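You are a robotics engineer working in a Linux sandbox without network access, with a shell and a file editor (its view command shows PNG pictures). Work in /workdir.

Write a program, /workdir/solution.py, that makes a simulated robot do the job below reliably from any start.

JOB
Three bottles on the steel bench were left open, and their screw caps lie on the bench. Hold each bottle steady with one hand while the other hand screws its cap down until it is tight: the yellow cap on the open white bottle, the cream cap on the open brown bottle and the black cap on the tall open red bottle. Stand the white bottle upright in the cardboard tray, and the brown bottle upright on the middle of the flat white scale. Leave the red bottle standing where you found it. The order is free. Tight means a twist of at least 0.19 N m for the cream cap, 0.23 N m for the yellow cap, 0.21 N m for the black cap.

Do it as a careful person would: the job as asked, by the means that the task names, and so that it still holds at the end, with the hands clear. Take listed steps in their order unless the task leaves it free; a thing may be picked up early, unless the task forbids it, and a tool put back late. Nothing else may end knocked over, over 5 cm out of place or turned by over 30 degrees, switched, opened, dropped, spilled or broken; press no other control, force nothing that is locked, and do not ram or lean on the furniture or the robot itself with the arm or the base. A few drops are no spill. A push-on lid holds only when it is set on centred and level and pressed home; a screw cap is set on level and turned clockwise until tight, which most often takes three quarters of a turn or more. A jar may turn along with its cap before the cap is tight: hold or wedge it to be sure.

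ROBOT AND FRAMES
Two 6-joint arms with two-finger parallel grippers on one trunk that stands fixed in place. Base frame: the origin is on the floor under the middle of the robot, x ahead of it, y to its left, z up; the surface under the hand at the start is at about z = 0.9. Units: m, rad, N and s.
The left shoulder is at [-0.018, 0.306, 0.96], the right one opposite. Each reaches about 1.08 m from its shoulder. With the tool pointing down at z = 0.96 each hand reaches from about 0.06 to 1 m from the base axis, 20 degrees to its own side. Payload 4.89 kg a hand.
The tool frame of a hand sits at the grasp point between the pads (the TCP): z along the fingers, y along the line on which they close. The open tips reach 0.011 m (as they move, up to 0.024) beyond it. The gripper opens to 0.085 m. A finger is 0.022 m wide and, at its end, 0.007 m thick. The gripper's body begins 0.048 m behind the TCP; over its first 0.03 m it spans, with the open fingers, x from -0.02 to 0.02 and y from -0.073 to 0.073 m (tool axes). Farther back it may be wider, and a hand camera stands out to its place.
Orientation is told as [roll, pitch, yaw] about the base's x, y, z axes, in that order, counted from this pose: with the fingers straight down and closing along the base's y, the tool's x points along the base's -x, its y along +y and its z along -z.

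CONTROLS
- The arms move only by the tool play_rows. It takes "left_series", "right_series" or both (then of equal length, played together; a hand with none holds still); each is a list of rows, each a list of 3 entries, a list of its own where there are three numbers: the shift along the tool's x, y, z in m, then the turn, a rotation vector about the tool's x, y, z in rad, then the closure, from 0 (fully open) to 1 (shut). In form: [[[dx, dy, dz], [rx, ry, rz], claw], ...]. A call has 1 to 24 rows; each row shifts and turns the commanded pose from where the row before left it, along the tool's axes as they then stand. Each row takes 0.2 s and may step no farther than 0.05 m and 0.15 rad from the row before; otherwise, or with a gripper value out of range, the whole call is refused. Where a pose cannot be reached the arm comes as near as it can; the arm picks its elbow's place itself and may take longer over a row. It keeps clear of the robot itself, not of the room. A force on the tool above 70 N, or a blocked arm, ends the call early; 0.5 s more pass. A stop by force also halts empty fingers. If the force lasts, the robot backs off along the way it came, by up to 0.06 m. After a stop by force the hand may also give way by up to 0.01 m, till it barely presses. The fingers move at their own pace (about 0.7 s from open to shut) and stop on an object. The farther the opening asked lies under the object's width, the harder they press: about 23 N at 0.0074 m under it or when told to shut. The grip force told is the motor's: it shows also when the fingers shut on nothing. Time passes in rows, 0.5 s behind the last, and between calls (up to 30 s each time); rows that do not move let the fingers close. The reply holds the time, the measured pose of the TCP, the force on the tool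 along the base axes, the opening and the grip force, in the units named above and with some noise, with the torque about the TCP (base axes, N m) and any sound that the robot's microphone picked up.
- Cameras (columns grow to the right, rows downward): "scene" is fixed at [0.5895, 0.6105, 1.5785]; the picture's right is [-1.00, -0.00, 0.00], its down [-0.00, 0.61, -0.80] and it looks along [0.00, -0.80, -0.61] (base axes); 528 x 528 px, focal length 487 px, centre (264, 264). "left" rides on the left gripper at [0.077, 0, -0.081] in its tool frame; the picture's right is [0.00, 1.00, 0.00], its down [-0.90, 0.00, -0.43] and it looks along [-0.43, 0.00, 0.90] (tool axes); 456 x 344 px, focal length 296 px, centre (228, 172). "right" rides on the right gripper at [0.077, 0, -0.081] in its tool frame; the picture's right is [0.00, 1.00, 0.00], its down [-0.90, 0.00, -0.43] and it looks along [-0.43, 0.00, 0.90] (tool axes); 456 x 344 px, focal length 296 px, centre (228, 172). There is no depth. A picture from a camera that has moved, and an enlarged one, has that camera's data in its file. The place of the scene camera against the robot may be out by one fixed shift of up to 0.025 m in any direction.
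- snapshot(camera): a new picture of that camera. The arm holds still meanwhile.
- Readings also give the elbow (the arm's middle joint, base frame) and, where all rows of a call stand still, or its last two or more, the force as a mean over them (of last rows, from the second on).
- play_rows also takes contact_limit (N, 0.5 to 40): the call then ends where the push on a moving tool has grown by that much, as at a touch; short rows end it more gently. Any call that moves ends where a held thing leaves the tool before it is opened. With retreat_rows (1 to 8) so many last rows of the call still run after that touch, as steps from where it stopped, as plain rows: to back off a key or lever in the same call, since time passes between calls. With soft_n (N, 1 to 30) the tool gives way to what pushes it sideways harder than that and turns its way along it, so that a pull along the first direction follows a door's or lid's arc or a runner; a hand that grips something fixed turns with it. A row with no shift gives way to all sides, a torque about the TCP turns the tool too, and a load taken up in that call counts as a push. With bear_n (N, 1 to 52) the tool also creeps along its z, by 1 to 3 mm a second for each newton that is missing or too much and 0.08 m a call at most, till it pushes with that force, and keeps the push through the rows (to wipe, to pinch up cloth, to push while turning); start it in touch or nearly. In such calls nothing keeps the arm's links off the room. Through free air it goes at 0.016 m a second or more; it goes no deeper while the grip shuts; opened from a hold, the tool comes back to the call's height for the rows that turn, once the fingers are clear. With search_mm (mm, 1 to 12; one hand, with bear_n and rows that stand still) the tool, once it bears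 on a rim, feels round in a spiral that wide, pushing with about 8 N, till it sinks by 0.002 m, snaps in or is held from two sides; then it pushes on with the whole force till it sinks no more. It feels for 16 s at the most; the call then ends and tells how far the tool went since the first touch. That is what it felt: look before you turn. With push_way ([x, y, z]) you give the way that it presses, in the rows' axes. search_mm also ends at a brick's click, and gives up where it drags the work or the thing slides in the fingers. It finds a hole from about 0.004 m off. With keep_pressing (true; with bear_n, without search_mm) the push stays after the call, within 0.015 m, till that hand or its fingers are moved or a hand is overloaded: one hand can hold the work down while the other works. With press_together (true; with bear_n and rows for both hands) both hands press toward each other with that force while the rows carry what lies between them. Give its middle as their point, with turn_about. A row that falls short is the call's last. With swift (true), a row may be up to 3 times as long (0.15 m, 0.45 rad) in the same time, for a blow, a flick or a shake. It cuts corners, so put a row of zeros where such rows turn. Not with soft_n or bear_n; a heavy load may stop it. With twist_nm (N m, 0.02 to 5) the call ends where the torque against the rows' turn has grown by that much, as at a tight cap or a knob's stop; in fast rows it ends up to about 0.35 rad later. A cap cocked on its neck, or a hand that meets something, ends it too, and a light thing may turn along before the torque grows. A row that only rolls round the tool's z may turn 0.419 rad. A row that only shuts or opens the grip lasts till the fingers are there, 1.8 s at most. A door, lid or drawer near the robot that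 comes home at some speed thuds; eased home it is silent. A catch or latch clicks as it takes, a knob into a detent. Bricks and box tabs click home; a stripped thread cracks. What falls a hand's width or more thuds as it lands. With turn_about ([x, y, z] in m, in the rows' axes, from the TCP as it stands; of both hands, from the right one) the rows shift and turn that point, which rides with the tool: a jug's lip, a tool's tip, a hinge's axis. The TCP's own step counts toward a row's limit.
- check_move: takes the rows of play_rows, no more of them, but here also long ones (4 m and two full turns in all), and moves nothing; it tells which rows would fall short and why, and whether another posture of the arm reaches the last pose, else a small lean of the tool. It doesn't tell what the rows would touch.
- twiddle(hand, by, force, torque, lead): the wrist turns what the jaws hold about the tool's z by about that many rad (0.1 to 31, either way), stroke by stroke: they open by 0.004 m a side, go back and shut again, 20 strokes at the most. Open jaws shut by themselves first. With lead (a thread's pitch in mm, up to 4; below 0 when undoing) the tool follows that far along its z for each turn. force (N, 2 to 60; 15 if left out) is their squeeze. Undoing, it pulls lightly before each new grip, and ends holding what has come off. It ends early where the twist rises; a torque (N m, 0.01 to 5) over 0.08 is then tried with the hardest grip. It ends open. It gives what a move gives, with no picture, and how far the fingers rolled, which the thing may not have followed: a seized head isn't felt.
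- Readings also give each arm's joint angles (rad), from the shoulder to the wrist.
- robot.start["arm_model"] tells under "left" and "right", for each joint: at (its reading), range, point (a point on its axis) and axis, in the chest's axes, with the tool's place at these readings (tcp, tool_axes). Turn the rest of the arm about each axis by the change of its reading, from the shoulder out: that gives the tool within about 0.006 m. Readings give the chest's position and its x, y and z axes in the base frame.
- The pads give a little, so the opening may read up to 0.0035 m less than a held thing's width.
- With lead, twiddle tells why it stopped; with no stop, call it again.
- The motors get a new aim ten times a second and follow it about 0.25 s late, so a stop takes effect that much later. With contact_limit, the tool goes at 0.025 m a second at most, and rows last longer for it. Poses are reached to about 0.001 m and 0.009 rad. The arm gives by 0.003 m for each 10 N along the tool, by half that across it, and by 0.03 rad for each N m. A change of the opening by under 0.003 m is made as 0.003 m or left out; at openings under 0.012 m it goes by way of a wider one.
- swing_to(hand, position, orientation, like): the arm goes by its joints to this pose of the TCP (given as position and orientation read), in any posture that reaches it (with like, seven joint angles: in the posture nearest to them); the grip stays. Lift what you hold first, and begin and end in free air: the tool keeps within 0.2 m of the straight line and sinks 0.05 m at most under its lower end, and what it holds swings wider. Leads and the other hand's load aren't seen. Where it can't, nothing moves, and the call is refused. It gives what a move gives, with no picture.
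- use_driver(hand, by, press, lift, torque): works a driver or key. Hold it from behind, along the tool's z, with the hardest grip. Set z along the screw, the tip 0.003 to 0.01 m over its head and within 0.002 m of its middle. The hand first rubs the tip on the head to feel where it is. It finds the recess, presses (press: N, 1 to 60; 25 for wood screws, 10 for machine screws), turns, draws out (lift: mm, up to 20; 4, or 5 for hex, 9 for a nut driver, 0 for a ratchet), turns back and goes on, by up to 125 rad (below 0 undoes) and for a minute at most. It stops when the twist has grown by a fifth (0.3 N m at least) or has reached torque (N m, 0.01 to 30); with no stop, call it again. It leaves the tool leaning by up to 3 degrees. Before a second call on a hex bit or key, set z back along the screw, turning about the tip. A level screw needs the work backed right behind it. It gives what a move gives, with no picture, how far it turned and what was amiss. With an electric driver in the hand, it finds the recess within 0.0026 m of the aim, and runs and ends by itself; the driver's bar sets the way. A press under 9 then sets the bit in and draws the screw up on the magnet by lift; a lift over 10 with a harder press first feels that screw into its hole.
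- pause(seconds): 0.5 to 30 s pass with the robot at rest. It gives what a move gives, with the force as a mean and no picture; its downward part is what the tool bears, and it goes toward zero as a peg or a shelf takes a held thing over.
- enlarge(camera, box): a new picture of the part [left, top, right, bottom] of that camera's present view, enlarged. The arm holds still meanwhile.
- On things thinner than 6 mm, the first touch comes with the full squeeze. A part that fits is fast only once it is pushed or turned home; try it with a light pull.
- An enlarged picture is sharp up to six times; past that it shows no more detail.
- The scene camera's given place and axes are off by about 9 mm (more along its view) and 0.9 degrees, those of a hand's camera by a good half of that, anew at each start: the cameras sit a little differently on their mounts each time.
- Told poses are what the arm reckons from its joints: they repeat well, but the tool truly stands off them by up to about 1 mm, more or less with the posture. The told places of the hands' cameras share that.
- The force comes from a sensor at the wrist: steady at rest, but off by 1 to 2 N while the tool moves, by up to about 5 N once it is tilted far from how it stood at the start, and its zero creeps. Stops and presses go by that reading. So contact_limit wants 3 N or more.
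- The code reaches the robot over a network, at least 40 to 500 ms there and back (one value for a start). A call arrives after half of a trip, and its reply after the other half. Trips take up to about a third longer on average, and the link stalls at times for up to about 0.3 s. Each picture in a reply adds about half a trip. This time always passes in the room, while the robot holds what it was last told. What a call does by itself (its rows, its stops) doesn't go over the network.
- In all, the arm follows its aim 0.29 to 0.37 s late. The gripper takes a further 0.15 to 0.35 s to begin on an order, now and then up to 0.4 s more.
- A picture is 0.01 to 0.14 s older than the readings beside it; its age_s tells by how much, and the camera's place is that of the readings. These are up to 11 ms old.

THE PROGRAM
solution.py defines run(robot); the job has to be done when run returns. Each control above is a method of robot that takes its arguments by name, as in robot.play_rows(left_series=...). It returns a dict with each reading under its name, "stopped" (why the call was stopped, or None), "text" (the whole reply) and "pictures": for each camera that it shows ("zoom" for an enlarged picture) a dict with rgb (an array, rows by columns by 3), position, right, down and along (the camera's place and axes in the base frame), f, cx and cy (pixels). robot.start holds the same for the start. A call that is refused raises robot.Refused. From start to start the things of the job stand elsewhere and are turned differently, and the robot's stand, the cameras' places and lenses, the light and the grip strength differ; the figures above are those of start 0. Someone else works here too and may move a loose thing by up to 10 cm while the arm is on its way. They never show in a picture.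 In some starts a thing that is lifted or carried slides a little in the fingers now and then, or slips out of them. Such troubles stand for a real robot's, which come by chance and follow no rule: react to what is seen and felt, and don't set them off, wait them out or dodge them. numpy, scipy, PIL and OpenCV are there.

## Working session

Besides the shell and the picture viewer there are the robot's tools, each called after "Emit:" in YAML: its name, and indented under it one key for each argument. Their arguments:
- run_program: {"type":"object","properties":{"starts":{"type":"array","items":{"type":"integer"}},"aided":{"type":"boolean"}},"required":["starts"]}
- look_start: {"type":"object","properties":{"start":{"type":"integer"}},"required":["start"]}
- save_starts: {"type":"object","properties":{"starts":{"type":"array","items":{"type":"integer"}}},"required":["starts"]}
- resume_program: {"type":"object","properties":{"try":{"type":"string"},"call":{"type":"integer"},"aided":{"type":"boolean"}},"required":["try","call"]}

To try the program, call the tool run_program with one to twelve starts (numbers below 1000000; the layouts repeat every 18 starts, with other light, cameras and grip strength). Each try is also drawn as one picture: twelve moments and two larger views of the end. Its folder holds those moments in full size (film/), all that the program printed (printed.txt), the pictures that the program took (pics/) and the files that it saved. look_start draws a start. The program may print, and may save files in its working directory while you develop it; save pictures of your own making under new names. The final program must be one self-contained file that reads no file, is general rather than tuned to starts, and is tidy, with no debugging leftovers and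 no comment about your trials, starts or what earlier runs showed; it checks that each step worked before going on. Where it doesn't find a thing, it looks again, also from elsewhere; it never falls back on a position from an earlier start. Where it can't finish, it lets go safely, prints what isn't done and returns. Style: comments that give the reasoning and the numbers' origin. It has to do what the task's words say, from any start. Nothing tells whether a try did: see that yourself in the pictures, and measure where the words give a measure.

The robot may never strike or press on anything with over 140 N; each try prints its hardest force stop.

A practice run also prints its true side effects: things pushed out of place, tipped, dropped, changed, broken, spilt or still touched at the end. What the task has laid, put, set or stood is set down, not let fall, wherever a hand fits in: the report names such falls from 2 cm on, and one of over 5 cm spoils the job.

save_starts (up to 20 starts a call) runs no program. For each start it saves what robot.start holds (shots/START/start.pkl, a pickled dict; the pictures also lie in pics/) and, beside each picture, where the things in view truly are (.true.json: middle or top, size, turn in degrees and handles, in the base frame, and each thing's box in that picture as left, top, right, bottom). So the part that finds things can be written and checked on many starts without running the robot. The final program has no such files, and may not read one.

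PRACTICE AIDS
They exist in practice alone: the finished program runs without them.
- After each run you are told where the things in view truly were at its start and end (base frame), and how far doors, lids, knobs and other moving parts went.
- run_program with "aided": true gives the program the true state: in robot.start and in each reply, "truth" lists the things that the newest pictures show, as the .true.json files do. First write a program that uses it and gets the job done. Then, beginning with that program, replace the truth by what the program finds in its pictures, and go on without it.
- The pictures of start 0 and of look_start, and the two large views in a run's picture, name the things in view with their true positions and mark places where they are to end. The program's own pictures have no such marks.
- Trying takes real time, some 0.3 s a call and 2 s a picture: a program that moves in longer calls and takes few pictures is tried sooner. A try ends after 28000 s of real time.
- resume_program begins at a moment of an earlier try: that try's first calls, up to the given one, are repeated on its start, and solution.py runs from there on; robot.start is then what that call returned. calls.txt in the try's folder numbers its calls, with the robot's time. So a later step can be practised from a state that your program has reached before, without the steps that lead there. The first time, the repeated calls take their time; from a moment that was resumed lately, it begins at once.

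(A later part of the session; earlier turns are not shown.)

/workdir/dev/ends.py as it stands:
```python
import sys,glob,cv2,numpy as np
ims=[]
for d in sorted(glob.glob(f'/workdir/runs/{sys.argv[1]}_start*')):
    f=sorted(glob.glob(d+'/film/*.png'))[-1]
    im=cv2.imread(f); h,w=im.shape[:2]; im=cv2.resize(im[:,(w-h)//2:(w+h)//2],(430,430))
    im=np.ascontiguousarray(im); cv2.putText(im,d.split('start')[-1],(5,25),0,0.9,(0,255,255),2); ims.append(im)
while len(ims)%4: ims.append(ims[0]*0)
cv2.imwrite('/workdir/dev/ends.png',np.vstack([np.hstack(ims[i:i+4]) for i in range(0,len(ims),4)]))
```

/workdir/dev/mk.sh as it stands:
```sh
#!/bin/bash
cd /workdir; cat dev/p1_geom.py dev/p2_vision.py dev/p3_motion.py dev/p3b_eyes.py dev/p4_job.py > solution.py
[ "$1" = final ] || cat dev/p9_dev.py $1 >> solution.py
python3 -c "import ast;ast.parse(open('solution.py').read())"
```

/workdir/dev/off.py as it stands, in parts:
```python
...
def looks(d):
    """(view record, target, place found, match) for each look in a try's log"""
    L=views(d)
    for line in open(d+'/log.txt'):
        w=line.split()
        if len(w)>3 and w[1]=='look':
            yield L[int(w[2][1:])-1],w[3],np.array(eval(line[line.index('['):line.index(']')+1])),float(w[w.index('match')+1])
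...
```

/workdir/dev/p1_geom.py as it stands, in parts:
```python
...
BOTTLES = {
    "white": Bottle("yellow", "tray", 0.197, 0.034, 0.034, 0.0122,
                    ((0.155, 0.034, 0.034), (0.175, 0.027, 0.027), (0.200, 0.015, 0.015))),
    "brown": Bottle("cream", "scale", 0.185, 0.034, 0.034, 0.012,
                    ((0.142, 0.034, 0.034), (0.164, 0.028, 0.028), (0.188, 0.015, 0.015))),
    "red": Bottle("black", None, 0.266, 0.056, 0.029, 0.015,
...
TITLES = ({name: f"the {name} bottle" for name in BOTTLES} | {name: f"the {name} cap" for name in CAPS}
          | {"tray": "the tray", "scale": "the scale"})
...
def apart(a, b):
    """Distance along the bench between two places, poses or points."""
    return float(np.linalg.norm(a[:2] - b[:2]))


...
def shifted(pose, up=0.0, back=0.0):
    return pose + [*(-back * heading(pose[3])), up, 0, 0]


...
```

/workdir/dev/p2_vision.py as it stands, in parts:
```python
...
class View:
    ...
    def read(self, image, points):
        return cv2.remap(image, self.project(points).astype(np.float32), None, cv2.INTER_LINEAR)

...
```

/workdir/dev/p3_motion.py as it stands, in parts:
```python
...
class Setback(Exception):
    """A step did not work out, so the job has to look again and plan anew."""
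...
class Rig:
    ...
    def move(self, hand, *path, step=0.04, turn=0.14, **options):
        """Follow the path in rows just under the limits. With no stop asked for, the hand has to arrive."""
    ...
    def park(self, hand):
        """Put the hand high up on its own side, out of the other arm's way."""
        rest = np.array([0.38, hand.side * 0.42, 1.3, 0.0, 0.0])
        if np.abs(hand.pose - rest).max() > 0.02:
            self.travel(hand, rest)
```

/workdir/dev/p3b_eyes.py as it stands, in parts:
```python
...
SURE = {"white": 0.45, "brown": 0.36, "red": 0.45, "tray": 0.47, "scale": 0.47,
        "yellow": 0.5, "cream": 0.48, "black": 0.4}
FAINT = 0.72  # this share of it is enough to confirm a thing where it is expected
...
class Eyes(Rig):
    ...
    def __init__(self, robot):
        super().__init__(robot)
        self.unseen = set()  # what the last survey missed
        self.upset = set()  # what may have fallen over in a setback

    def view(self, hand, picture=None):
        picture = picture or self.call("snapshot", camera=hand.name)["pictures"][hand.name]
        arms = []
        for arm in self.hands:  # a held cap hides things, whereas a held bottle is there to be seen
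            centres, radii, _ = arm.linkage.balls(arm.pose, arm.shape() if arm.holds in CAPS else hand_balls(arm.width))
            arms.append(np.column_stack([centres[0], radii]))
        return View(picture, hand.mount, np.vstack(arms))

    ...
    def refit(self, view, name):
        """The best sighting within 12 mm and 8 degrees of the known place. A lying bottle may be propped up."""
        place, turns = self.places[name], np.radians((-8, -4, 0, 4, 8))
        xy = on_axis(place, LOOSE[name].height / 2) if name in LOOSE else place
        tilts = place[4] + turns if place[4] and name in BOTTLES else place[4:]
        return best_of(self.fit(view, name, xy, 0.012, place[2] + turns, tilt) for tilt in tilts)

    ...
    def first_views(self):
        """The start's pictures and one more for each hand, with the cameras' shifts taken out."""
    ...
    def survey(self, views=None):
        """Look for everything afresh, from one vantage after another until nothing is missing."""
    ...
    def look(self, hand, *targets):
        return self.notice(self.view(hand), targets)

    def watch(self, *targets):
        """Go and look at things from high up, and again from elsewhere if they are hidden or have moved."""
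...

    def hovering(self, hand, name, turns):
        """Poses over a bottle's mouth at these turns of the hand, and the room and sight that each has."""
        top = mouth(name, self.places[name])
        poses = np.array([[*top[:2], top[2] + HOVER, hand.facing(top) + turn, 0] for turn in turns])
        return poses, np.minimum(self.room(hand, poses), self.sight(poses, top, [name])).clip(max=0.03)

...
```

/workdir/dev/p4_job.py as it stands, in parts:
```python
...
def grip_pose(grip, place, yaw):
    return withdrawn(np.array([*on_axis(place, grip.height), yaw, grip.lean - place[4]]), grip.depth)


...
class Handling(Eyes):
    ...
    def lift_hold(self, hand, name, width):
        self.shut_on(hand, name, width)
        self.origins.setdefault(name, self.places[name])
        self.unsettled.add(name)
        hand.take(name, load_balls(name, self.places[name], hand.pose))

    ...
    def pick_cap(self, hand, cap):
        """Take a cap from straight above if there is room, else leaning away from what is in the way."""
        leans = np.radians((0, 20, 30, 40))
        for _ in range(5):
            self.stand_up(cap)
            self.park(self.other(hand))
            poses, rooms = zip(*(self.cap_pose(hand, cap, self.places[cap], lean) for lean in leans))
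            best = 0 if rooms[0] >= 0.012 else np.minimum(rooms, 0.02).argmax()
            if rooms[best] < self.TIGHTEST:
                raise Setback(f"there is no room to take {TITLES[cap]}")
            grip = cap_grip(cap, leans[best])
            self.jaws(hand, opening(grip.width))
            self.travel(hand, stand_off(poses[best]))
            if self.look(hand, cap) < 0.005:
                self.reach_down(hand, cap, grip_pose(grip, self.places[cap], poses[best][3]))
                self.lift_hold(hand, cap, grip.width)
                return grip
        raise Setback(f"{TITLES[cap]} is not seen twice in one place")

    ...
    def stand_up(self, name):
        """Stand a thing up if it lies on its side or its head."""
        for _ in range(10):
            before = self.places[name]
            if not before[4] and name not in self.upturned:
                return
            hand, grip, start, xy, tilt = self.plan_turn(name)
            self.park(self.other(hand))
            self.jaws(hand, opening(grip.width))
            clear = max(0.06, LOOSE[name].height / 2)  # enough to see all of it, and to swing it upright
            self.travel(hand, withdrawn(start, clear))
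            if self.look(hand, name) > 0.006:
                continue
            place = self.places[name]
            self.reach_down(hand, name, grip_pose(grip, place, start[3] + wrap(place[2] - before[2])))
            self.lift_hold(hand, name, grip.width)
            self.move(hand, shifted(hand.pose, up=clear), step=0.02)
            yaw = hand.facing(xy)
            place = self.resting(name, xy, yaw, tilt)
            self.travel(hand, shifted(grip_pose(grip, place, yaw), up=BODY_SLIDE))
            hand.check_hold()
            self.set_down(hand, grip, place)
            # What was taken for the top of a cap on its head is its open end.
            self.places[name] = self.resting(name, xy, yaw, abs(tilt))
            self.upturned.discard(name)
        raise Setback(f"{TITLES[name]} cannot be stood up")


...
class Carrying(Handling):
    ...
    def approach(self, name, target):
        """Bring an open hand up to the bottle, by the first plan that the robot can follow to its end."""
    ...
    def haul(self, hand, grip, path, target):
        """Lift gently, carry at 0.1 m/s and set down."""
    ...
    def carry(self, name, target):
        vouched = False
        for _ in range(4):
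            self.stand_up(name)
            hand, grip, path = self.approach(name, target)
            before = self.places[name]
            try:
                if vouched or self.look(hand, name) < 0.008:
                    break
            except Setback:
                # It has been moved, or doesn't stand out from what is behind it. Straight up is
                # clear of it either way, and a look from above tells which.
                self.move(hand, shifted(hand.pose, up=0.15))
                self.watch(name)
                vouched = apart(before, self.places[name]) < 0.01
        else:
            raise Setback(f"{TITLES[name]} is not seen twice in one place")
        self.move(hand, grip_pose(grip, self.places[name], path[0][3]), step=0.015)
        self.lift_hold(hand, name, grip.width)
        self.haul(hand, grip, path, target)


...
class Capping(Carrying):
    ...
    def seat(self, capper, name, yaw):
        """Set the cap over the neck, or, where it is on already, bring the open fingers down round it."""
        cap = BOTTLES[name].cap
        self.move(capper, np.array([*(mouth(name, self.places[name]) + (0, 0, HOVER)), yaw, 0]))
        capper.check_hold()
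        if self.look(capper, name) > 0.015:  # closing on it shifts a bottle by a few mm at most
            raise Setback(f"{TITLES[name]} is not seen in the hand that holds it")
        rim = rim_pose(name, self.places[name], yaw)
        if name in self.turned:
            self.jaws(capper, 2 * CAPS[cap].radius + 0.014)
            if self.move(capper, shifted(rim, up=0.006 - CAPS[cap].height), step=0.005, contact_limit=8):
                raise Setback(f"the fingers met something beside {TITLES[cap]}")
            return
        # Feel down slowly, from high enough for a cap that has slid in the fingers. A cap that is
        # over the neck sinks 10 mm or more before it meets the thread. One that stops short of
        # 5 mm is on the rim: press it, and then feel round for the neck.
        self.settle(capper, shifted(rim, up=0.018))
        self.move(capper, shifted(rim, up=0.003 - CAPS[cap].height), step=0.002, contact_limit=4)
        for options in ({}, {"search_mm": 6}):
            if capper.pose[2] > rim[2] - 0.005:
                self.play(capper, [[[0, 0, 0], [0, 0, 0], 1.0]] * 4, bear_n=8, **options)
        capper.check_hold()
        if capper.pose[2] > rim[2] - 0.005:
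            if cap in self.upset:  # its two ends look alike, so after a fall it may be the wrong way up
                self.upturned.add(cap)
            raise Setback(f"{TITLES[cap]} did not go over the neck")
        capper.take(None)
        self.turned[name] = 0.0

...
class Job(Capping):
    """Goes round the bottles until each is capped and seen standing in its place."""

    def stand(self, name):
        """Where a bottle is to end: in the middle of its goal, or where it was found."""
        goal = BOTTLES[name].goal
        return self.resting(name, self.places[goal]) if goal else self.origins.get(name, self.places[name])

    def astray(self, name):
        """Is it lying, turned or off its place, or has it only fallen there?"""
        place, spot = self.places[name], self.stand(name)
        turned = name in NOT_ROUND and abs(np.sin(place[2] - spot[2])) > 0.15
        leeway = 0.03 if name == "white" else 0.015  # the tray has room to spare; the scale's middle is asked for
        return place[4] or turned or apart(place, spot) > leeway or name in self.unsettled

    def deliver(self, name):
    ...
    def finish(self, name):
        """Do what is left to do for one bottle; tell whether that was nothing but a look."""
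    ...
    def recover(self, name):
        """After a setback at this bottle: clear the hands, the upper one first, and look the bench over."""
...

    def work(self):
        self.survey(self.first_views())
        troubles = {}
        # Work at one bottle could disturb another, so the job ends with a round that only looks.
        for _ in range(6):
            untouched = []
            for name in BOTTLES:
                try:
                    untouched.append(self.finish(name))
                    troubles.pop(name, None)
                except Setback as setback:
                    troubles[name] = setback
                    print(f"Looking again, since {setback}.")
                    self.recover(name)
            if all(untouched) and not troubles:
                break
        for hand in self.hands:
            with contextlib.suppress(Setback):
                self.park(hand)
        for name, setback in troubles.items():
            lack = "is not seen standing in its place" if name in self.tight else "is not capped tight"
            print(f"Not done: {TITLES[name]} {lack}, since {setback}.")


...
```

```bash
cd /workdir && grep -l "search_mm" runs/02[1-9]*/log.txt | tr '\n' ' '; echo; ls runs/02[1-9]*/log.txt | wc -l; for f in $(grep -l "search_mm" runs/02[1-9]*/log.txt); do echo $f; grep -B5 -A1 "search_mm" $f | cut -c1-110,150-260; done | head -70; python3 - <<'EOF'
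import glob,re,numpy as np
S={}
for f in glob.glob('/workdir/runs/02[1-9]*/log.txt'):
    L=open(f).read().splitlines()
    for i,l in enumerate(L):
        w=l.split()
        if w[1]=='seat' and L[i+1].split()[1]=='look':
            x=L[i+1].split(); S.setdefault(w[4],[]).append(float(x[x.index('shift')+1]))
for k,v in S.items(): print(k,len(v),np.percentile(v,[10,50,90,100]))
EOF
```

```text
runs/021_start112/log.txt runs/021_start113/log.txt runs/021_start115/log.txt runs/021_start116/log.txt runs/021_start117/log.txt runs/021_start118/log.txt runs/021_start119/log.txt runs/021_start120/log.txt runs/021_start121/log.txt runs/022_start124/log.txt runs/022_start126/log.txt runs/022_start127/log.txt runs/022_start128/log.txt runs/022_start129/log.txt runs/022_start130/log.txt runs/022_start131/log.txt runs/024_start124/log.txt runs/024_start127/log.txt runs/024_start144/log.txt runs/024_start145/log.txt runs/024_start146/log.txt runs/024_start147/log.txt runs/024_start148/log.txt runs/024_start149/log.txt runs/024_start150/log.txt runs/024_start152/log.txt runs/024_start153/log.txt runs/025_start154/log.txt runs/025_start155/log.txt runs/025_start156/log.txt runs/025_start157/log.txt runs/025_start158/log.txt runs/025_start159/log.txt runs/025_start160/log.txt runs/025_start161/log.txt runs/025_start162/log.txt runs/025_start163/log.txt runs/025_start164/log.txt runs/025_start165/log.txt runs/026_start167/log.txt runs/026_start168/log.txt runs/026_start169/log.txt runs/026_start170/log.txt runs/026_start171/log.txt runs/026_start172/log.txt runs/026_start173/log.txt runs/026_start174/log.txt runs/026_start175/log.txt runs/026_start176/log.txt runs/026_start177/log.txt runs/027_start180016/log.txt runs/027_start18013/log.txt runs/027_start1803/log.txt runs/027_start2705/log.txt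 runs/027_start36014/log.txt runs/027_start3609/log.txt runs/027_start540017/log.txt runs/027_start5410/log.txt runs/027_start7211/log.txt runs/027_start900002/log.txt runs/027_start90015/log.txt runs/027_start9012/log.txt runs/029_start187/log.txt 
70
runs/021_start112/log.txt
 185.3   look v19 brown [0.712, -0.038, -0.0, 0.0, 0.0] shift 0.3 match 0.452 seen 1.0 err  cpu 0.8
 190.1 seat #99 right brown 3.152
 195.1   look v20 brown [0.713, -0.037, -0.0, 0.0, 0.0] shift 0.8 match 0.36 seen 1.0 err  cpu 0.3
 199.8   play 103 right {'contact_limit': 4}  13 (right hand): the force on the tool changed by as much as was2, -0.003] w 0.03 F [0.2, -0.2, 0.9] M 0.01 
 201.3   play 104 right {'bear_n': 8}  [713.1, -37.2, 1112.6, 3.152, -0.005] w 0.03 F [0.5, -0.7, 7.8] M 0.01 
 208.0   play 105 right {'bear_n': 8, 'search_mm': 6}  4 (right hand): it sank and bears again, or is held fro2.2, 3.154, -0.003] w 0.03 F [0.3, -0.9, 0.9] M 0.02 
 208.0 screw #105 right brown 3.152 -2.448
--
 303.9   look v27 red [0.722, -0.258, 0.275, 0.0, 0.0] shift 0.3 match 0.564 seen 1.0 err  cpu 0.4
 308.4 seat #162 right red 2.842
 313.3   look v28 red [0.724, -0.259, 0.284, 0.0, 0.0] shift 2.4 match 0.473 seen 0.929 err  cpu 0.4
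 318.6   play 167 right {'contact_limit': 4}  11 (right hand): the force on the tool changed by as much as was38, 0.003] w 0.036 F [0.2, -0.2, 0.9] M 0.02 
 320.1   play 168 right {'bear_n': 8}  [724.4, -258.7, 1193.7, 2.836, 0.001] w 0.036 F [0.7, 1.0, 7.1] M 0.01 
 324.6   play 169 right {'bear_n': 8, 'search_mm': 6}  4 (right hand): it sank and bears again, or is held fro73.8, 2.842, -0.002] w 0.036 F [-0.7, 0.3, 0.5] M 0.01 
 324.6 screw #169 right red 2.842 -2.758
runs/021_start113/log.txt
 207.8   look v18 brown [0.57, -0.079, -0.0, 0.0, 0.0] shift 1.0 match 0.491 seen 1.0 err  cpu 0.4
 212.8 seat #105 right brown 3.169
 217.7   look v19 brown [0.568, -0.079, -0.0, 0.0, 0.0] shift 2.8 match 0.416 seen 0.976 err  cpu 0.1
 222.6   play 109 right {'contact_limit': 4}  13 (right hand): the force on the tool changed by as much as was3, 0.004] w 0.03 F [0.2, -0.3, 1.4] M 0.0 
 224.2   play 110 right {'bear_n': 8}  [568.0, -78.9, 1108.0, 3.173, 0.004] w 0.03 F [0.1, -0.5, 0.1] M 0.02 
 242.1   play 111 right {'bear_n': 8, 'search_mm': 6}  [561.1, -76.9, 1102.4, 3.163, -0.014] w 0.03 F [6.7, -6
 242.1 screw #111 right brown 3.169 -2.431
--
 400.4   look v27 red [0.567, -0.279, -0.013, 0.0, 0.0] shift 0.2 match 0.612 seen 0.969 err  cpu 0.5
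 405.4 seat #197 right red 2.814
 410.4   look v28 red [0.572, -0.278, -0.022, 0.0, 0.0] shift 4.8 match 0.541 seen 1.0 err  cpu 0.4
 417.6   play 203 right {'contact_limit': 4}  12 (right hand): the force on the tool changed by as much as was17, 0.004] w 0.037 F [0.2, -0.2, 0.7] M 0.04 
 419.3   play 204 right {'bear_n': 8}  [571.7, -278.5, 1194.3, 2.817, 0.004] w 0.037 F [-0.4, -0.7, 7.5] M 0.0
 426.7   play 205 right {'bear_n': 8, 'search_mm': 6}  4 (right hand): it sank and bears again, or is held fro74.4, 2.812, -0.019] w 0.037 F [0.7, 0.0, 1.3] M 0.0 
 426.7 screw #205 right red 2.814 -2.786
runs/021_start115/log.txt
 197.9   look v19 brown [0.691, -0.066, -0.0, 0.0, 0.0] shift 0.5 match 0.469 seen 1.0 err  cpu 0.2
 202.2 seat #102 right brown 3.125
 207.0   look v20 brown [0.689, -0.067, -0.0, 0.0, 0.0] shift 1.9 match 0.403 seen 0.984 err  cpu 0.9
 212.5   play 106 right {'contact_limit': 4}  13 (right hand): the force on the tool changed by as much as was6, -0.0] w 0.03 F [0.0, -0.5, 1.3] M 0.0 
 214.0   play 107 right {'bear_n': 8}  [689.9, -67.8, 1112.3, 3.126, -0.003] w 0.03 F [0.5, -0.4, 7.0] M -0.01
 218.6   play 108 right {'bear_n': 8, 'search_mm': 6}  4 (right hand): it sank and bears again, or is held fro2.2, 3.126, 0.008] w 0.03 F [0.3, -0.5, 1.6] M 0.0 
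 218.6 screw #108 right brown 3.125 -2.475
runs/021_start116/log.txt
 192.6   look v19 brown [0.644, -0.1, -0.0, 0.0, 0.0] shift 1.8 match 0.503 seen 1.0 err  cpu 1.9
 198.3 seat #102 right brown 3.098
 203.1   look v20 brown [0.643, -0.101, -0.0, 0.0, 0.0] shift 1.7 match 0.437 seen 1.0 err  cpu 0.2
 209.3   play 108 right {'contact_limit': 4}  12 (right hand): the force on the tool changed by as much as was96, 0.002] w 0.03 F [1.3, 0.9, 1.0] M 0.01 
 210.8   play 109 right {'bear_n': 8}  [642.2, -100.5, 1111.7, 3.096, -0.003] w 0.03 F [0.1, 0.1, 8.5] M 0.0 
 217.7   play 110 right {'bear_n': 8, 'search_mm': 6}  4 (right hand): it sank and bears again, or is held fro01.3, 3.096, 0.01] w 0.03 F [0.9, 0.6, 0.8] M 0.0 
 217.7 screw #110 right brown 3.098 -2.502
runs/021_start117/log.txt
 180.8   look v17 brown [0.658, 0.12, -0.0, 0.0, 0.0] shift 0.1 match 0.524 seen 1.0 err  cpu 0.4
 185.6 seat #92 left brown 2.536
 190.4   look v18 brown [0.657, 0.12, -0.0, 0.0, 0.0] shift 0.9 match 0.431 seen 0.92 err  cpu 0.5
 196.6   play 97 left {'contact_limit': 4}  13 (left hand): the force on the tool changed by as much as was as -0.002] w 0.03 F [0.5, 0.2, 1.5] M 0.01 
 198.2   play 98 left {'bear_n': 8}  [657.1, 120.3, 1110.9, 2.536, 0.002] w 0.03 F [-0.3, 0.6, 6.5] M 0.01 
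 203.0   play 99 left {'bear_n': 8, 'search_mm': 6}  4 (left hand): it sank and bears again, or is held from t9, 2.538, 0.016] w 0.03 F [0.3, 0.0, 1.4] M 0.02 
 203.0 screw #99 left brown 2.536 -3.064
--
 338.6   look v28 red [0.586, -0.181, -0.004, 0.0, 0.0] shift 1.7 match 0.581 seen 1.0 err  cpu 0.5
 343.4 seat #173 right red 2.993
 348.4   look v29 red [0.587, -0.18, -0.013, 0.0, 0.0] shift 1.3 match 0.525 seen 1.0 err  cpu 0.3
 354.3   play 178 right {'contact_limit': 4}  12 (right hand): the force on the tool changed by as much as was9, -0.0] w 0.037 F [0.0, -0.5, 1.3] M 0.0 
 355.9   play 179 right {'bear_n': 8}  [587.4, -180.5, 1192.8, 2.99, -0.0] w 0.037 F [0.1, -0.3, 7.3] M 0.0 
 360.4   play 180 right {'bear_n': 8, 'search_mm': 6}  4 (right hand): it sank and bears again, or is held fro73.6, 2.988, -0.0] w 0.037 F [-1.0, -0.2, 1.5] M -0.03 
 360.4 screw #180 right red 2.993 -2.607
runs/021_start118/log.txt
  69.4   look v9 white [0.692, 0.175, -0.0, 0.0, 0.0] shift 0.2 match 0.606 seen 1.0 err  cpu 0.9
  75.3 seat #33 left white 2.629
  80.5   look v10 white [0.694, 0.178, -0.0, 0.0, 0.0] shift 3.5 match 0.556 seen 1.0 err  cpu 0.3
  86.0   play 37 left {'contact_limit': 4}  11 (left hand): the force on the tool changed by as much as was as -0.002] w 0.03 F [0.0, -0.1, 0.4] M 0.0 
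  87.8   play 38 left {'bear_n': 8}  [694.3, 177.6, 1120.5, 2.632, 0.002] w 0.03 F [0.2, -0.7, -0.2] M 0.0 
white 71 [0.3 0.7 1.6 3.5]
brown 71 [0.5 1.3 2.3 3.3]
red 69 [1.2  2.7  4.42 6.7 ]
```

```bash
cd /workdir && python3 - <<'EOF'
def rep(a,b):
    global s
    assert s.count(a)==1,(a,s.count(a))
    s=s.replace(a,b)
p='dev/p3b_eyes.py'; s=open(p).read()
rep('''        self.upset = set()  # what may have fallen over in a setback
''','''        self.upset = set()  # what may have fallen over in a setback
        self.vouched = None  # what a close look has just missed, though it is in place seen from above
''')
rep('''    def hovering(self, hand, name, turns):
''','''    def confirm(self, hand, name, within):
        """Is the thing that the hand has come up to within this of where it was thought to be?

        One that isn't made out has been moved, or doesn't stand out from this side. Straight up is
        clear of it either way, and a look from above tells which. If it is still in place, that
        look will do when the hand comes again.
        """
        before, vouched, self.vouched = self.places[name], self.vouched == name, None
        with contextlib.suppress(Setback):
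            return self.look(hand, name) < within
        if not vouched:
            self.move(hand, shifted(hand.pose, up=0.15))
            self.watch(name)
            self.vouched = name if apart(before, self.places[name]) < 0.01 else None
        return vouched

    def hovering(self, hand, name, turns):
''')
open(p,'w').write(s)
p='dev/p4_job.py'; s=open(p).read()
rep('''            if self.look(hand, cap) < 0.005:
''','''            if self.confirm(hand, cap, 0.005):
''')
rep('''            if self.look(hand, name) > 0.006:
''','''            if not self.confirm(hand, name, 0.006):
''')
rep('''        vouched = False
        for _ in range(4):
            self.stand_up(name)
            hand, grip, path = self.approach(name, target)
            before = self.places[name]
            try:
                if vouched or self.look(hand, name) < 0.008:
                    break
            except Setback:
                # It has been moved, or doesn't stand out from what is behind it. Straight up is
                # clear of it either way, and a look from above tells which.
                self.move(hand, shifted(hand.pose, up=0.15))
                self.watch(name)
                vouched = apart(before, self.places[name]) < 0.01
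        else:
            raise Setback(f"{TITLES[name]} is not seen twice in one place")
        self.move(hand, grip_pose(grip, self.places[name], path[0][3]), step=0.015)
        self.lift_hold(hand, name, grip.width)
        self.haul(hand, grip, path, target)
''','''        for _ in range(4):
            self.stand_up(name)
            hand, grip, path = self.approach(name, target)
            if self.confirm(hand, name, 0.008):
                self.move(hand, grip_pose(grip, self.places[name], path[0][3]), step=0.015)
                self.lift_hold(hand, name, grip.width)
                self.haul(hand, grip, path, target)
                return
        raise Setback(f"{TITLES[name]} is not seen twice in one place")
''')
rep('''        if self.look(capper, name) > 0.015:  # closing on it shifts a bottle by a few mm at most
            raise Setback(f"{TITLES[name]} is not seen in the hand that holds it")
''','''        # Closing on a bottle shifts it by a few mm. The holder feels it, so if it isn't made out
        # between those fingers, that only leaves more to the touch.
        sighting = self.refit(self.view(capper), name)
        if sighting.match > FAINT * SURE[name]:
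            self.places[name] = sighting.place
''')
rep('''    def work(self):
        self.survey(self.first_views())
        troubles = {}
        # Work at one bottle could disturb another, so the job ends with a round that only looks.
        for _ in range(6):
            untouched = []
            for name in BOTTLES:
                try:
                    untouched.append(self.finish(name))
                    troubles.pop(name, None)
                except Setback as setback:
                    troubles[name] = setback
                    print(f"Looking again, since {setback}.")
                    self.recover(name)
            if all(untouched) and not troubles:
                break
        for hand in self.hands:
            with contextlib.suppress(Setback):
                self.park(hand)
        for name, setback in troubles.items():
''','''    def attend(self, name):
        """Like finish, with a second go after a setback: the next bottle has more room once this one is away."""
        for go in range(2):
            try:
                untouched = self.finish(name)
            except Setback as setback:
                self.troubles[name] = setback
                print(f"Looking again, since {setback}.")
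                self.recover(name)
            else:
                self.troubles.pop(name, None)
                return untouched and go == 0
        return False

    def work(self):
        self.survey(self.first_views())
        # Work at one bottle could disturb another, so the job ends with a round that only looks.
        for _ in range(4):
            untouched = [self.attend(name) for name in BOTTLES]
            if all(untouched):
                break
        for hand in self.hands:
            with contextlib.suppress(Setback):
                self.park(hand)
        for name, setback in self.troubles.items():
''')
rep('''    """Goes round the bottles until each is capped and seen standing in its place."""

''','''    """Goes round the bottles until each is capped and seen standing in its place."""

    def __init__(self, robot):
        super().__init__(robot)
        self.troubles = {}  # for each bottle that isn't done, its last setback

''')
open(p,'w').write(s)
EOF
dev/mk.sh final && awk 'length>120' dev/p1_geom.py dev/p2_vision.py dev/p3_motion.py dev/p3b_eyes.py dev/p4_job.py; (timeout 280 python3 dev/fake.py 300 18 any > dev/f1.txt 2>&1 &  timeout 280 python3 dev/fake.py 400 18 early > dev/f2.txt 2>&1; wait); cut -c1-260 dev/f1.txt dev/f2.txt
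```

```text
300 12 ok ('scale', [-0.054, 0.05], 13) calls 127 cpu 31  
301 13 ok ('red', [-0.009, -0.093], 35) calls 138 cpu 37  
302 14 ok ('red', [-0.084, 0.039], 140) calls 141 cpu 45  
303 15 ok ('red', [0.036, -0.056], 56) calls 144 cpu 37  
304 16 ok ('red', [-0.05, -0.007], 134) calls 138 cpu 40  
305 17 ok ('brown', [-0.057, -0.064], 47) calls 127 cpu 30  
306 0 ok ('red', [-0.075, -0.015], 125) calls 126 cpu 29  
400 4 ok ('yellow', [0.076, -0.01], 0) calls 127 cpu 32  
401 5 ok ('yellow', [0.078, -0.047], 0) calls 156 cpu 41  
402 6 ok ('black', [0.004, 0.092], 0) calls 125 cpu 36  
403 7 ok ('black', [-0.017, 0.095], 0) calls 127 cpu 35  
404 8 ok ('cream', [-0.023, 0.063], 0) calls 126 cpu 35  
405 9 ok ('red', [-0.016, -0.05], 0) calls 136 cpu 39  
406 10 ok ('yellow', [-0.026, -0.048], 0) calls 146 cpu 32  
407 11 ok ('brown', [0.055, -0.005], 0) calls 135 cpu 27  
```

```bash
cd /workdir && dev/mk.sh final && cp solution.py dev/old/final_v4.py && md5sum solution.py
```

```text
88a84f5e8b832e5194496cd7e80f2b16  solution.py
```

Emit:
run_program:
  starts: [193,203,204,205,206,207,208,209,210,211,212,213]

```text
start 193: the program ran to its end; ended at 452 s after 229 calls; force stops 0; side effects: none; picture: runs/032_start193/film.png
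truly, at the start (base frame, m): fabric whitener bottle middle [0.727, 0.099, 0.998], turned 64.0 degrees; pine disinfectant bottle middle [0.674, -0.03, 0.992], turned -90.0 degrees; red floor cleaner bottle middle [0.674, -0.23, 1.033], turned 0.0 degrees; display tray top [0.943, 0.198, 0.904], turned 42.0 degrees; kitchen scale pan top [0.912, -0.16, 0.918], turned -90.0 degrees; black cap middle [0.58, -0.23, 0.914], turned -90.0 degrees; yellow cap middle [0.6, 0.19, 0.911], turned -90.0 degrees
truly, at the end (base frame, m): fabric whitener bottle middle [0.946, 0.198, 1.002], turned 125.0 degrees; pine disinfectant bottle middle [0.913, -0.166, 1.01], turned -91.0 degrees; red floor cleaner bottle middle [0.675, -0.232, 1.033], turned 0.0 degrees; display tray top [0.943, 0.198, 0.904], turned 42.0 degrees; kitchen scale pan top [0.912, -0.16, 0.918], turned -90.0 degrees; black cap middle [0.675, -0.232, 1.156], turned -8.0 degrees
truly, parts that move: kitchen scale tare button slides from 0 (shut) to 2 (open) mm: -0 at the start, -0 to -0 on the way, -0 at the end; price checker switch turns from 8 (shut) to -8 (open) degrees: -8 at the start, -8 to -8 on the way, -8 at the end

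start 203: the program ran to its end; ended at 430 s after 221 calls; force stops 0; side effects: none; picture: runs/032_start203/film.png
truly, at the start (base frame, m): fabric whitener bottle middle [0.643, 0.059, 0.998], turned 115.0 degrees; pine disinfectant bottle middle [0.569, -0.08, 0.992], turned -90.0 degrees; red floor cleaner bottle middle [0.569, -0.28, 1.033], turned 0.0 degrees; display tray top [0.86, 0.103, 0.904], turned 147.0 degrees; kitchen scale pan top [0.807, -0.21, 0.918], turned -90.0 degrees; yellow cap middle [0.5, 0.14, 0.911], turned -90.0 degrees; black cap middle [0.48, -0.28, 0.914], turned -90.0 degrees; cream cap middle [0.5, -0.08, 0.909], turned -90.0 degrees
truly, at the end (base frame, m): fabric whitener bottle middle [0.858, 0.103, 1.002], turned 153.0 degrees; pine disinfectant bottle middle [0.808, -0.216, 1.01], turned -89.0 degrees; red floor cleaner bottle middle [0.57, -0.28, 1.033], turned 0.0 degrees; display tray top [0.86, 0.103, 0.904], turned 147.0 degrees; kitchen scale pan top [0.807, -0.21, 0.918], turned -90.0 degrees; black cap middle [0.57, -0.28, 1.156], turned -27.0 degrees
truly, parts that move: kitchen scale tare button slides from 0 (shut) to 2 (open) mm: -0 at the start, -0 to -0 on the way, -0 at the end

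start 204: the program ran to its end; ended at 400 s after 212 calls; force stops 0; side effects: none; picture: runs/032_start204/film.png
truly, at the start (base frame, m): fabric whitener bottle middle [0.638, 0.301, 0.998], turned -85.0 degrees; pine disinfectant bottle middle [0.638, 0.055, 0.992], turned -71.0 degrees; red floor cleaner bottle middle [0.625, -0.212, 1.033], turned 101.0 degrees; display tray top [0.836, 0.174, 0.904], turned -2.0 degrees; kitchen scale pan top [0.825, -0.11, 0.918], turned -90.0 degrees; black cap middle [0.48, -0.18, 0.914], turned -90.0 degrees; yellow cap middle [0.5, 0.24, 0.911], turned -90.0 degrees; cream cap middle [0.5, 0.02, 0.909], turned -90.0 degrees
truly, at the end (base frame, m): fabric whitener bottle middle [0.842, 0.177, 1.002], turned -83.0 degrees; pine disinfectant bottle middle [0.826, -0.113, 1.01], turned -77.0 degrees; red floor cleaner bottle middle [0.626, -0.211, 1.033], turned 101.0 degrees; display tray top [0.836, 0.174, 0.904], turned -2.0 degrees; kitchen scale pan top [0.825, -0.11, 0.918], turned -90.0 degrees; black cap middle [0.626, -0.211, 1.156], turned -5.0 degrees
truly, parts that move: kitchen scale tare button slides from 0 (shut) to 2 (open) mm: -0 at the start, -0 to -0 on the way, -0 at the end

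start 205: the program ran to its end; ended at 425 s after 210 calls; force stops 0; side effects: none; picture: runs/032_start205/film.png
truly, at the start (base frame, m): fabric whitener bottle middle [0.695, 0.066, 0.998], turned 98.0 degrees; pine disinfectant bottle middle [0.692, -0.064, 0.992], turned -64.0 degrees; red floor cleaner bottle middle [0.644, -0.329, 1.033], turned -2.0 degrees; display tray top [0.902, 0.117, 0.904], turned 59.0 degrees; kitchen scale pan top [0.878, -0.176, 0.918], turned -90.0 degrees; yellow cap middle [0.5, 0.14, 0.911], turned -90.0 degrees
truly, at the end (base frame, m): fabric whitener bottle middle [0.903, 0.116, 1.002], turned 155.0 degrees; pine disinfectant bottle middle [0.876, -0.181, 1.01], turned -64.0 degrees; red floor cleaner bottle middle [0.644, -0.329, 1.033], turned -2.0 degrees; display tray top [0.902, 0.117, 0.904], turned 59.0 degrees; kitchen scale pan top [0.878, -0.176, 0.918], turned -90.0 degrees; black cap middle [0.644, -0.329, 1.156], turned -22.0 degrees
truly, parts that move: kitchen scale tare button slides from 0 (shut) to 2 (open) mm: -0 at the start, -0 to -0 on the way, -0 at the end; printer power switch turns from 8 (shut) to -8 (open) degrees: 8 at the start, 8 to 8 on the way, 8 at the end

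start 206: the program ran to its end; ended at 443 s after 200 calls; force stops 0; side effects: none; picture: runs/032_start206/film.png
truly, at the start (base frame, m): fabric whitener bottle middle [0.631, 0.061, 0.998], turned 51.0 degrees; pine disinfectant bottle middle [0.645, -0.1, 0.992], turned 156.0 degrees; red floor cleaner bottle middle [0.705, -0.289, 1.033], turned 116.0 degrees; display tray top [0.91, 0.051, 0.904], turned -140.0 degrees; kitchen scale pan top [0.912, -0.26, 0.918], turned -90.0 degrees; black cap middle [0.48, -0.33, 0.914], turned -90.0 degrees; cream cap middle [0.5, -0.13, 0.909], turned -90.0 degrees; yellow cap middle [0.5, 0.09, 0.911], turned -90.0 degrees
truly, at the end (base frame, m): fabric whitener bottle middle [0.907, 0.05, 1.002], turned 97.0 degrees; pine disinfectant bottle middle [0.913, -0.26, 1.01], turned 161.0 degrees; red floor cleaner bottle middle [0.705, -0.289, 1.033], turned 116.0 degrees; display tray top [0.91, 0.051, 0.904], turned -140.0 degrees; kitchen scale pan top [0.912, -0.26, 0.918], turned -90.0 degrees; black cap middle [0.705, -0.289, 1.156], turned -15.0 degrees
truly, parts that move: kitchen scale tare button slides from 0 (shut) to 2 (open) mm: -0 at the start, -0 to -0 on the way, -0 at the end; price checker switch turns from 8 (shut) to -8 (open) degrees: -8 at the start, -8 to -8 on the way, -8 at the end

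start 207: the program ran to its end; ended at 464 s after 211 calls; force stops 0; side effects: none; picture: runs/032_start207/film.png
truly, at the start (base frame, m): fabric whitener bottle middle [0.64, 0.334, 0.998], turned 150.0 degrees; pine disinfectant bottle middle [0.658, 0.12, 0.992], turned 38.0 degrees; red floor cleaner bottle middle [0.586, -0.18, 1.033], turned 0.0 degrees; display tray top [0.886, 0.159, 0.904], turned -109.0 degrees; kitchen scale pan top [0.824, -0.11, 0.918], turned -90.0 degrees; black cap middle [0.48, -0.18, 0.914], turned -90.0 degrees; yellow cap middle [0.5, 0.24, 0.911], turned -90.0 degrees; cream cap middle [0.5, 0.02, 0.909], turned -90.0 degrees
truly, at the end (base frame, m): fabric whitener bottle middle [0.888, 0.164, 1.002], turned 128.0 degrees; pine disinfectant bottle middle [0.824, -0.113, 1.01], turned 37.0 degrees; red floor cleaner bottle middle [0.585, -0.181, 1.033], turned 0.0 degrees; kitchen scale pan top [0.824, -0.11, 0.918], turned -90.0 degrees; black cap middle [0.585, -0.181, 1.156], turned 32.0 degrees
truly, parts that move: kitchen scale tare button slides from 0 (shut) to 2 (open) mm: -0 at the start, -0 to -0 on the way, -0 at the end; price checker switch turns from 8 (shut) to -8 (open) degrees: -8 at the start, -8 to -8 on the way, -8 at the end

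start 208: the program ran to its end; ended at 427 s after 236 calls; force stops 0; side effects: none; picture: runs/032_start208/film.png
truly, at the start (base frame, m): fabric whitener bottle middle [0.692, 0.173, 0.998], turned 162.0 degrees; pine disinfectant bottle middle [0.622, 0.02, 0.992], turned -90.0 degrees; red floor cleaner bottle middle [0.622, -0.18, 1.033], turned 0.0 degrees; display tray top [0.94, 0.18, 0.904], turned -43.0 degrees; kitchen scale pan top [0.86, -0.11, 0.918], turned -90.0 degrees; black cap middle [0.53, -0.18, 0.914], turned -90.0 degrees; yellow cap middle [0.55, 0.24, 0.911], turned -90.0 degrees
truly, at the end (base frame, m): fabric whitener bottle middle [0.941, 0.179, 1.002], turned -175.0 degrees; pine disinfectant bottle middle [0.856, -0.103, 1.01], turned -90.0 degrees; red floor cleaner bottle middle [0.622, -0.178, 1.033], turned 0.0 degrees; kitchen scale pan top [0.86, -0.11, 0.918], turned -90.0 degrees; black cap middle [0.622, -0.178, 1.156], turned -63.0 degrees
truly, parts that move: kitchen scale tare button slides from 0 (shut) to 2 (open) mm: -0 at the start, -0 to -0 on the way, -0 at the end

start 209: the program ran to its end; ended at 544 s after 264 calls; force stops 0; side effects: none; picture: runs/032_start209/film.png
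truly, at the start (base frame, m): fabric whitener bottle middle [0.74, 0.17, 0.998], turned -90.0 degrees; pine disinfectant bottle middle [0.74, -0.03, 0.992], turned -90.0 degrees; red floor cleaner bottle middle [0.74, -0.23, 1.033], turned 0.0 degrees; display tray top [0.96, 0.1, 0.904], turned 0.0 degrees; kitchen scale pan top [0.978, -0.16, 0.918], turned -90.0 degrees
truly, at the end (base frame, m): fabric whitener bottle middle [0.959, 0.1, 1.002], turned -82.0 degrees; pine disinfectant bottle middle [0.979, -0.158, 1.01], turned -102.0 degrees; red floor cleaner bottle middle [0.74, -0.23, 1.033], turned 0.0 degrees; display tray top [0.96, 0.1, 0.904], turned 0.0 degrees; kitchen scale pan top [0.978, -0.16, 0.918], turned -90.0 degrees; black cap middle [0.74, -0.23, 1.156], turned 1.0 degrees
truly, parts that move: kitchen scale tare button slides from 0 (shut) to 2 (open) mm: -0 at the start, -0 to -0 on the way, -0 at the end; price checker switch turns from 8 (shut) to -8 (open) degrees: -8 at the start, -8 to -8 on the way, -8 at the end; top bench drawer slides from 0 (shut) to 400 (open) mm: 0 at the start, 0 to 0 on the way, 0 at the end; left cupboard door turns from 0 (shut) to 100 (open) degrees: 0 at the start, 0 to 0 on the way, 0 at the end
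Looking again, since the cream cap did not go over the neck.

start 210: the program ran to its end; ended at 386 s after 213 calls; force stops 0; side effects: none; picture: runs/032_start210/film.png
truly, at the start (base frame, m): fabric whitener bottle middle [0.697, 0.158, 0.998], turned -54.0 degrees; pine disinfectant bottle middle [0.678, -0.15, 0.992], turned 50.0 degrees; red floor cleaner bottle middle [0.677, -0.358, 1.033], turned -71.0 degrees; display tray top [0.953, 0.033, 0.904], turned 163.0 degrees; kitchen scale pan top [0.985, -0.26, 0.918], turned -90.0 degrees; yellow cap middle [0.55, 0.09, 0.911], turned -90.0 degrees; black cap middle [0.53, -0.33, 0.914], turned -90.0 degrees
truly, at the end (base frame, m): fabric whitener bottle middle [0.952, 0.036, 1.002], turned -61.0 degrees; pine disinfectant bottle middle [0.991, -0.261, 1.01], turned 52.0 degrees; red floor cleaner bottle middle [0.677, -0.358, 1.033], turned -71.0 degrees; display tray top [0.953, 0.033, 0.904], turned 163.0 degrees; kitchen scale pan top [0.985, -0.26, 0.918], turned -90.0 degrees; black cap middle [0.677, -0.358, 1.156], turned -21.0 degrees
truly, parts that move: kitchen scale tare button slides from 0 (shut) to 2 (open) mm: -0 at the start, -0 to -0 on the way, -0 at the end; price checker switch turns from 8 (shut) to -8 (open) degrees: -8 at the start, -8 to -8 on the way, -8 at the end

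start 211: the program ran to its end; ended at 431 s after 239 calls; force stops 0; side effects: none; picture: runs/032_start211/film.png
truly, at the start (base frame, m): fabric whitener bottle middle [0.727, 0.099, 0.998], turned 64.0 degrees; pine disinfectant bottle middle [0.674, -0.03, 0.992], turned -90.0 degrees; red floor cleaner bottle middle [0.674, -0.23, 1.033], turned 0.0 degrees; display tray top [0.943, 0.198, 0.904], turned 42.0 degrees; kitchen scale pan top [0.912, -0.16, 0.918], turned -90.0 degrees
truly, at the end (base frame, m): fabric whitener bottle middle [0.942, 0.201, 1.002], turned 123.0 degrees; pine disinfectant bottle middle [0.914, -0.155, 1.01], turned -91.0 degrees; red floor cleaner bottle middle [0.674, -0.23, 1.033], turned 0.0 degrees; kitchen scale pan top [0.912, -0.16, 0.918], turned -90.0 degrees; black cap middle [0.674, -0.23, 1.156], turned -13.0 degrees
truly, parts that move: kitchen scale tare button slides from 0 (shut) to 2 (open) mm: -0 at the start, -0 to -0 on the way, -0 at the end; price checker switch turns from 8 (shut) to -8 (open) degrees: -8 at the start, -8 to -8 on the way, -8 at the end

start 212: the program ran to its end; ended at 502 s after 227 calls; force stops 0; side effects: none; picture: runs/032_start212/film.png
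truly, at the start (base frame, m): fabric whitener bottle middle [0.739, 0.049, 0.998], turned -46.0 degrees; pine disinfectant bottle middle [0.735, -0.184, 0.992], turned -41.0 degrees; red floor cleaner bottle middle [0.692, -0.28, 1.033], turned 0.0 degrees; display tray top [0.972, 0.069, 0.904], turned 119.0 degrees; kitchen scale pan top [0.93, -0.21, 0.918], turned -90.0 degrees; yellow cap middle [0.6, 0.14, 0.911], turned -90.0 degrees
truly, at the end (base frame, m): fabric whitener bottle middle [0.971, 0.067, 1.002], turned -31.0 degrees; pine disinfectant bottle middle [0.931, -0.212, 1.01], turned -26.0 degrees; red floor cleaner bottle middle [0.692, -0.28, 1.033], turned 0.0 degrees; kitchen scale pan top [0.93, -0.21, 0.918], turned -90.0 degrees; black cap middle [0.692, -0.28, 1.156], turned 11.0 degrees
truly, parts that move: kitchen scale tare button slides from 0 (shut) to 2 (open) mm: -0 at the start, -0 to -0 on the way, -0 at the end

start 213: the program ran to its end; ended at 397 s after 211 calls; force stops 0; side effects: none; picture: runs/032_start213/film.png
truly, at the start (base frame, m): fabric whitener bottle middle [0.68, -0.012, 0.998], turned -76.0 degrees; pine disinfectant bottle middle [0.691, -0.127, 0.992], turned 142.0 degrees; red floor cleaner bottle middle [0.643, -0.33, 1.033], turned 0.0 degrees; display tray top [0.958, -0.023, 0.904], turned -53.0 degrees; kitchen scale pan top [0.881, -0.26, 0.918], turned -90.0 degrees; yellow cap middle [0.55, 0.09, 0.911], turned -90.0 degrees
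truly, at the end (base frame, m): fabric whitener bottle middle [0.957, -0.023, 1.002], turned -39.0 degrees; pine disinfectant bottle middle [0.878, -0.261, 1.01], turned 141.0 degrees; red floor cleaner bottle middle [0.643, -0.33, 1.033], turned 0.0 degrees; display tray top [0.958, -0.023, 0.904], turned -53.0 degrees; black cap middle [0.643, -0.33, 1.156], turned -18.0 degrees
truly, parts that move: kitchen scale tare button slides from 0 (shut) to 2 (open) mm: -0 at the start, -0 to -0 on the way, -0 at the end
```

```bash
cd /workdir && python3 dev/ends.py 032; P=runs/032_start209/pics; ls $P | grep png | tr '\n' ' '; echo; cat runs/032_start209/calls.txt | sed -n 85,125p | tr '\n' ';'
```

```text
000_left.png 000_right.png 000_scene.png 003_left.png 007_right.png 014_left.png 018_left.png 023_left.png 033_left.png 037_left.png 042_left.png 072_left.png 080_left.png 086_left.png 094_left.png 100_right.png 105_right.png 110_right.png 114_right.png 124_right.png 127_right.png 132_right.png 151_left.png 154_right.png 158_left.png 161_right.png 165_left.png 170_right.png 180_right.png 189_right.png 192_right.png 197_right.png 226_right.png 233_right.png 238_right.png 245_right.png 249_right.png 258_right.png 262_right.png 266_right.png 290_right.png 293_left.png 296_right.png 299_right.png 
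85 171.8 s snapshot;86 174.1 s play_rows;87 174.8 s check_move;88 179.6 s play_rows;89 179.8 s snapshot;90 181.3 s play_rows;91 181.9 s check_move;92 182.9 s play_rows;93 183.0 s snapshot;94 184.4 s play_rows;95 186.8 s play_rows;96 188.6 s play_rows;97 189.9 s play_rows;98 190.9 s play_rows;99 191.9 s check_move;100 194.7 s play_rows;101 194.8 s snapshot;102 196.9 s check_move;103 201.1 s play_rows;104 201.2 s snapshot;105 204.2 s play_rows;106 206.4 s play_rows;107 211.4 s play_rows;108 211.5 s snapshot;109 212.9 s play_rows;110 216.1 s play_rows;111 217.7 s play_rows;112 234.6 s play_rows;113 235.7 s play_rows;114 237.2 s play_rows;115 238.7 s play_rows;116 239.4 s check_move;117 245.0 s play_rows;118 247.3 s play_rows;119 248.1 s check_move;120 252.1 s play_rows;121 253.1 s play_rows;122 253.6 s check_move;123 256.9 s play_rows;124 257.0 s snapshot;125 257.6 s check_move;
```

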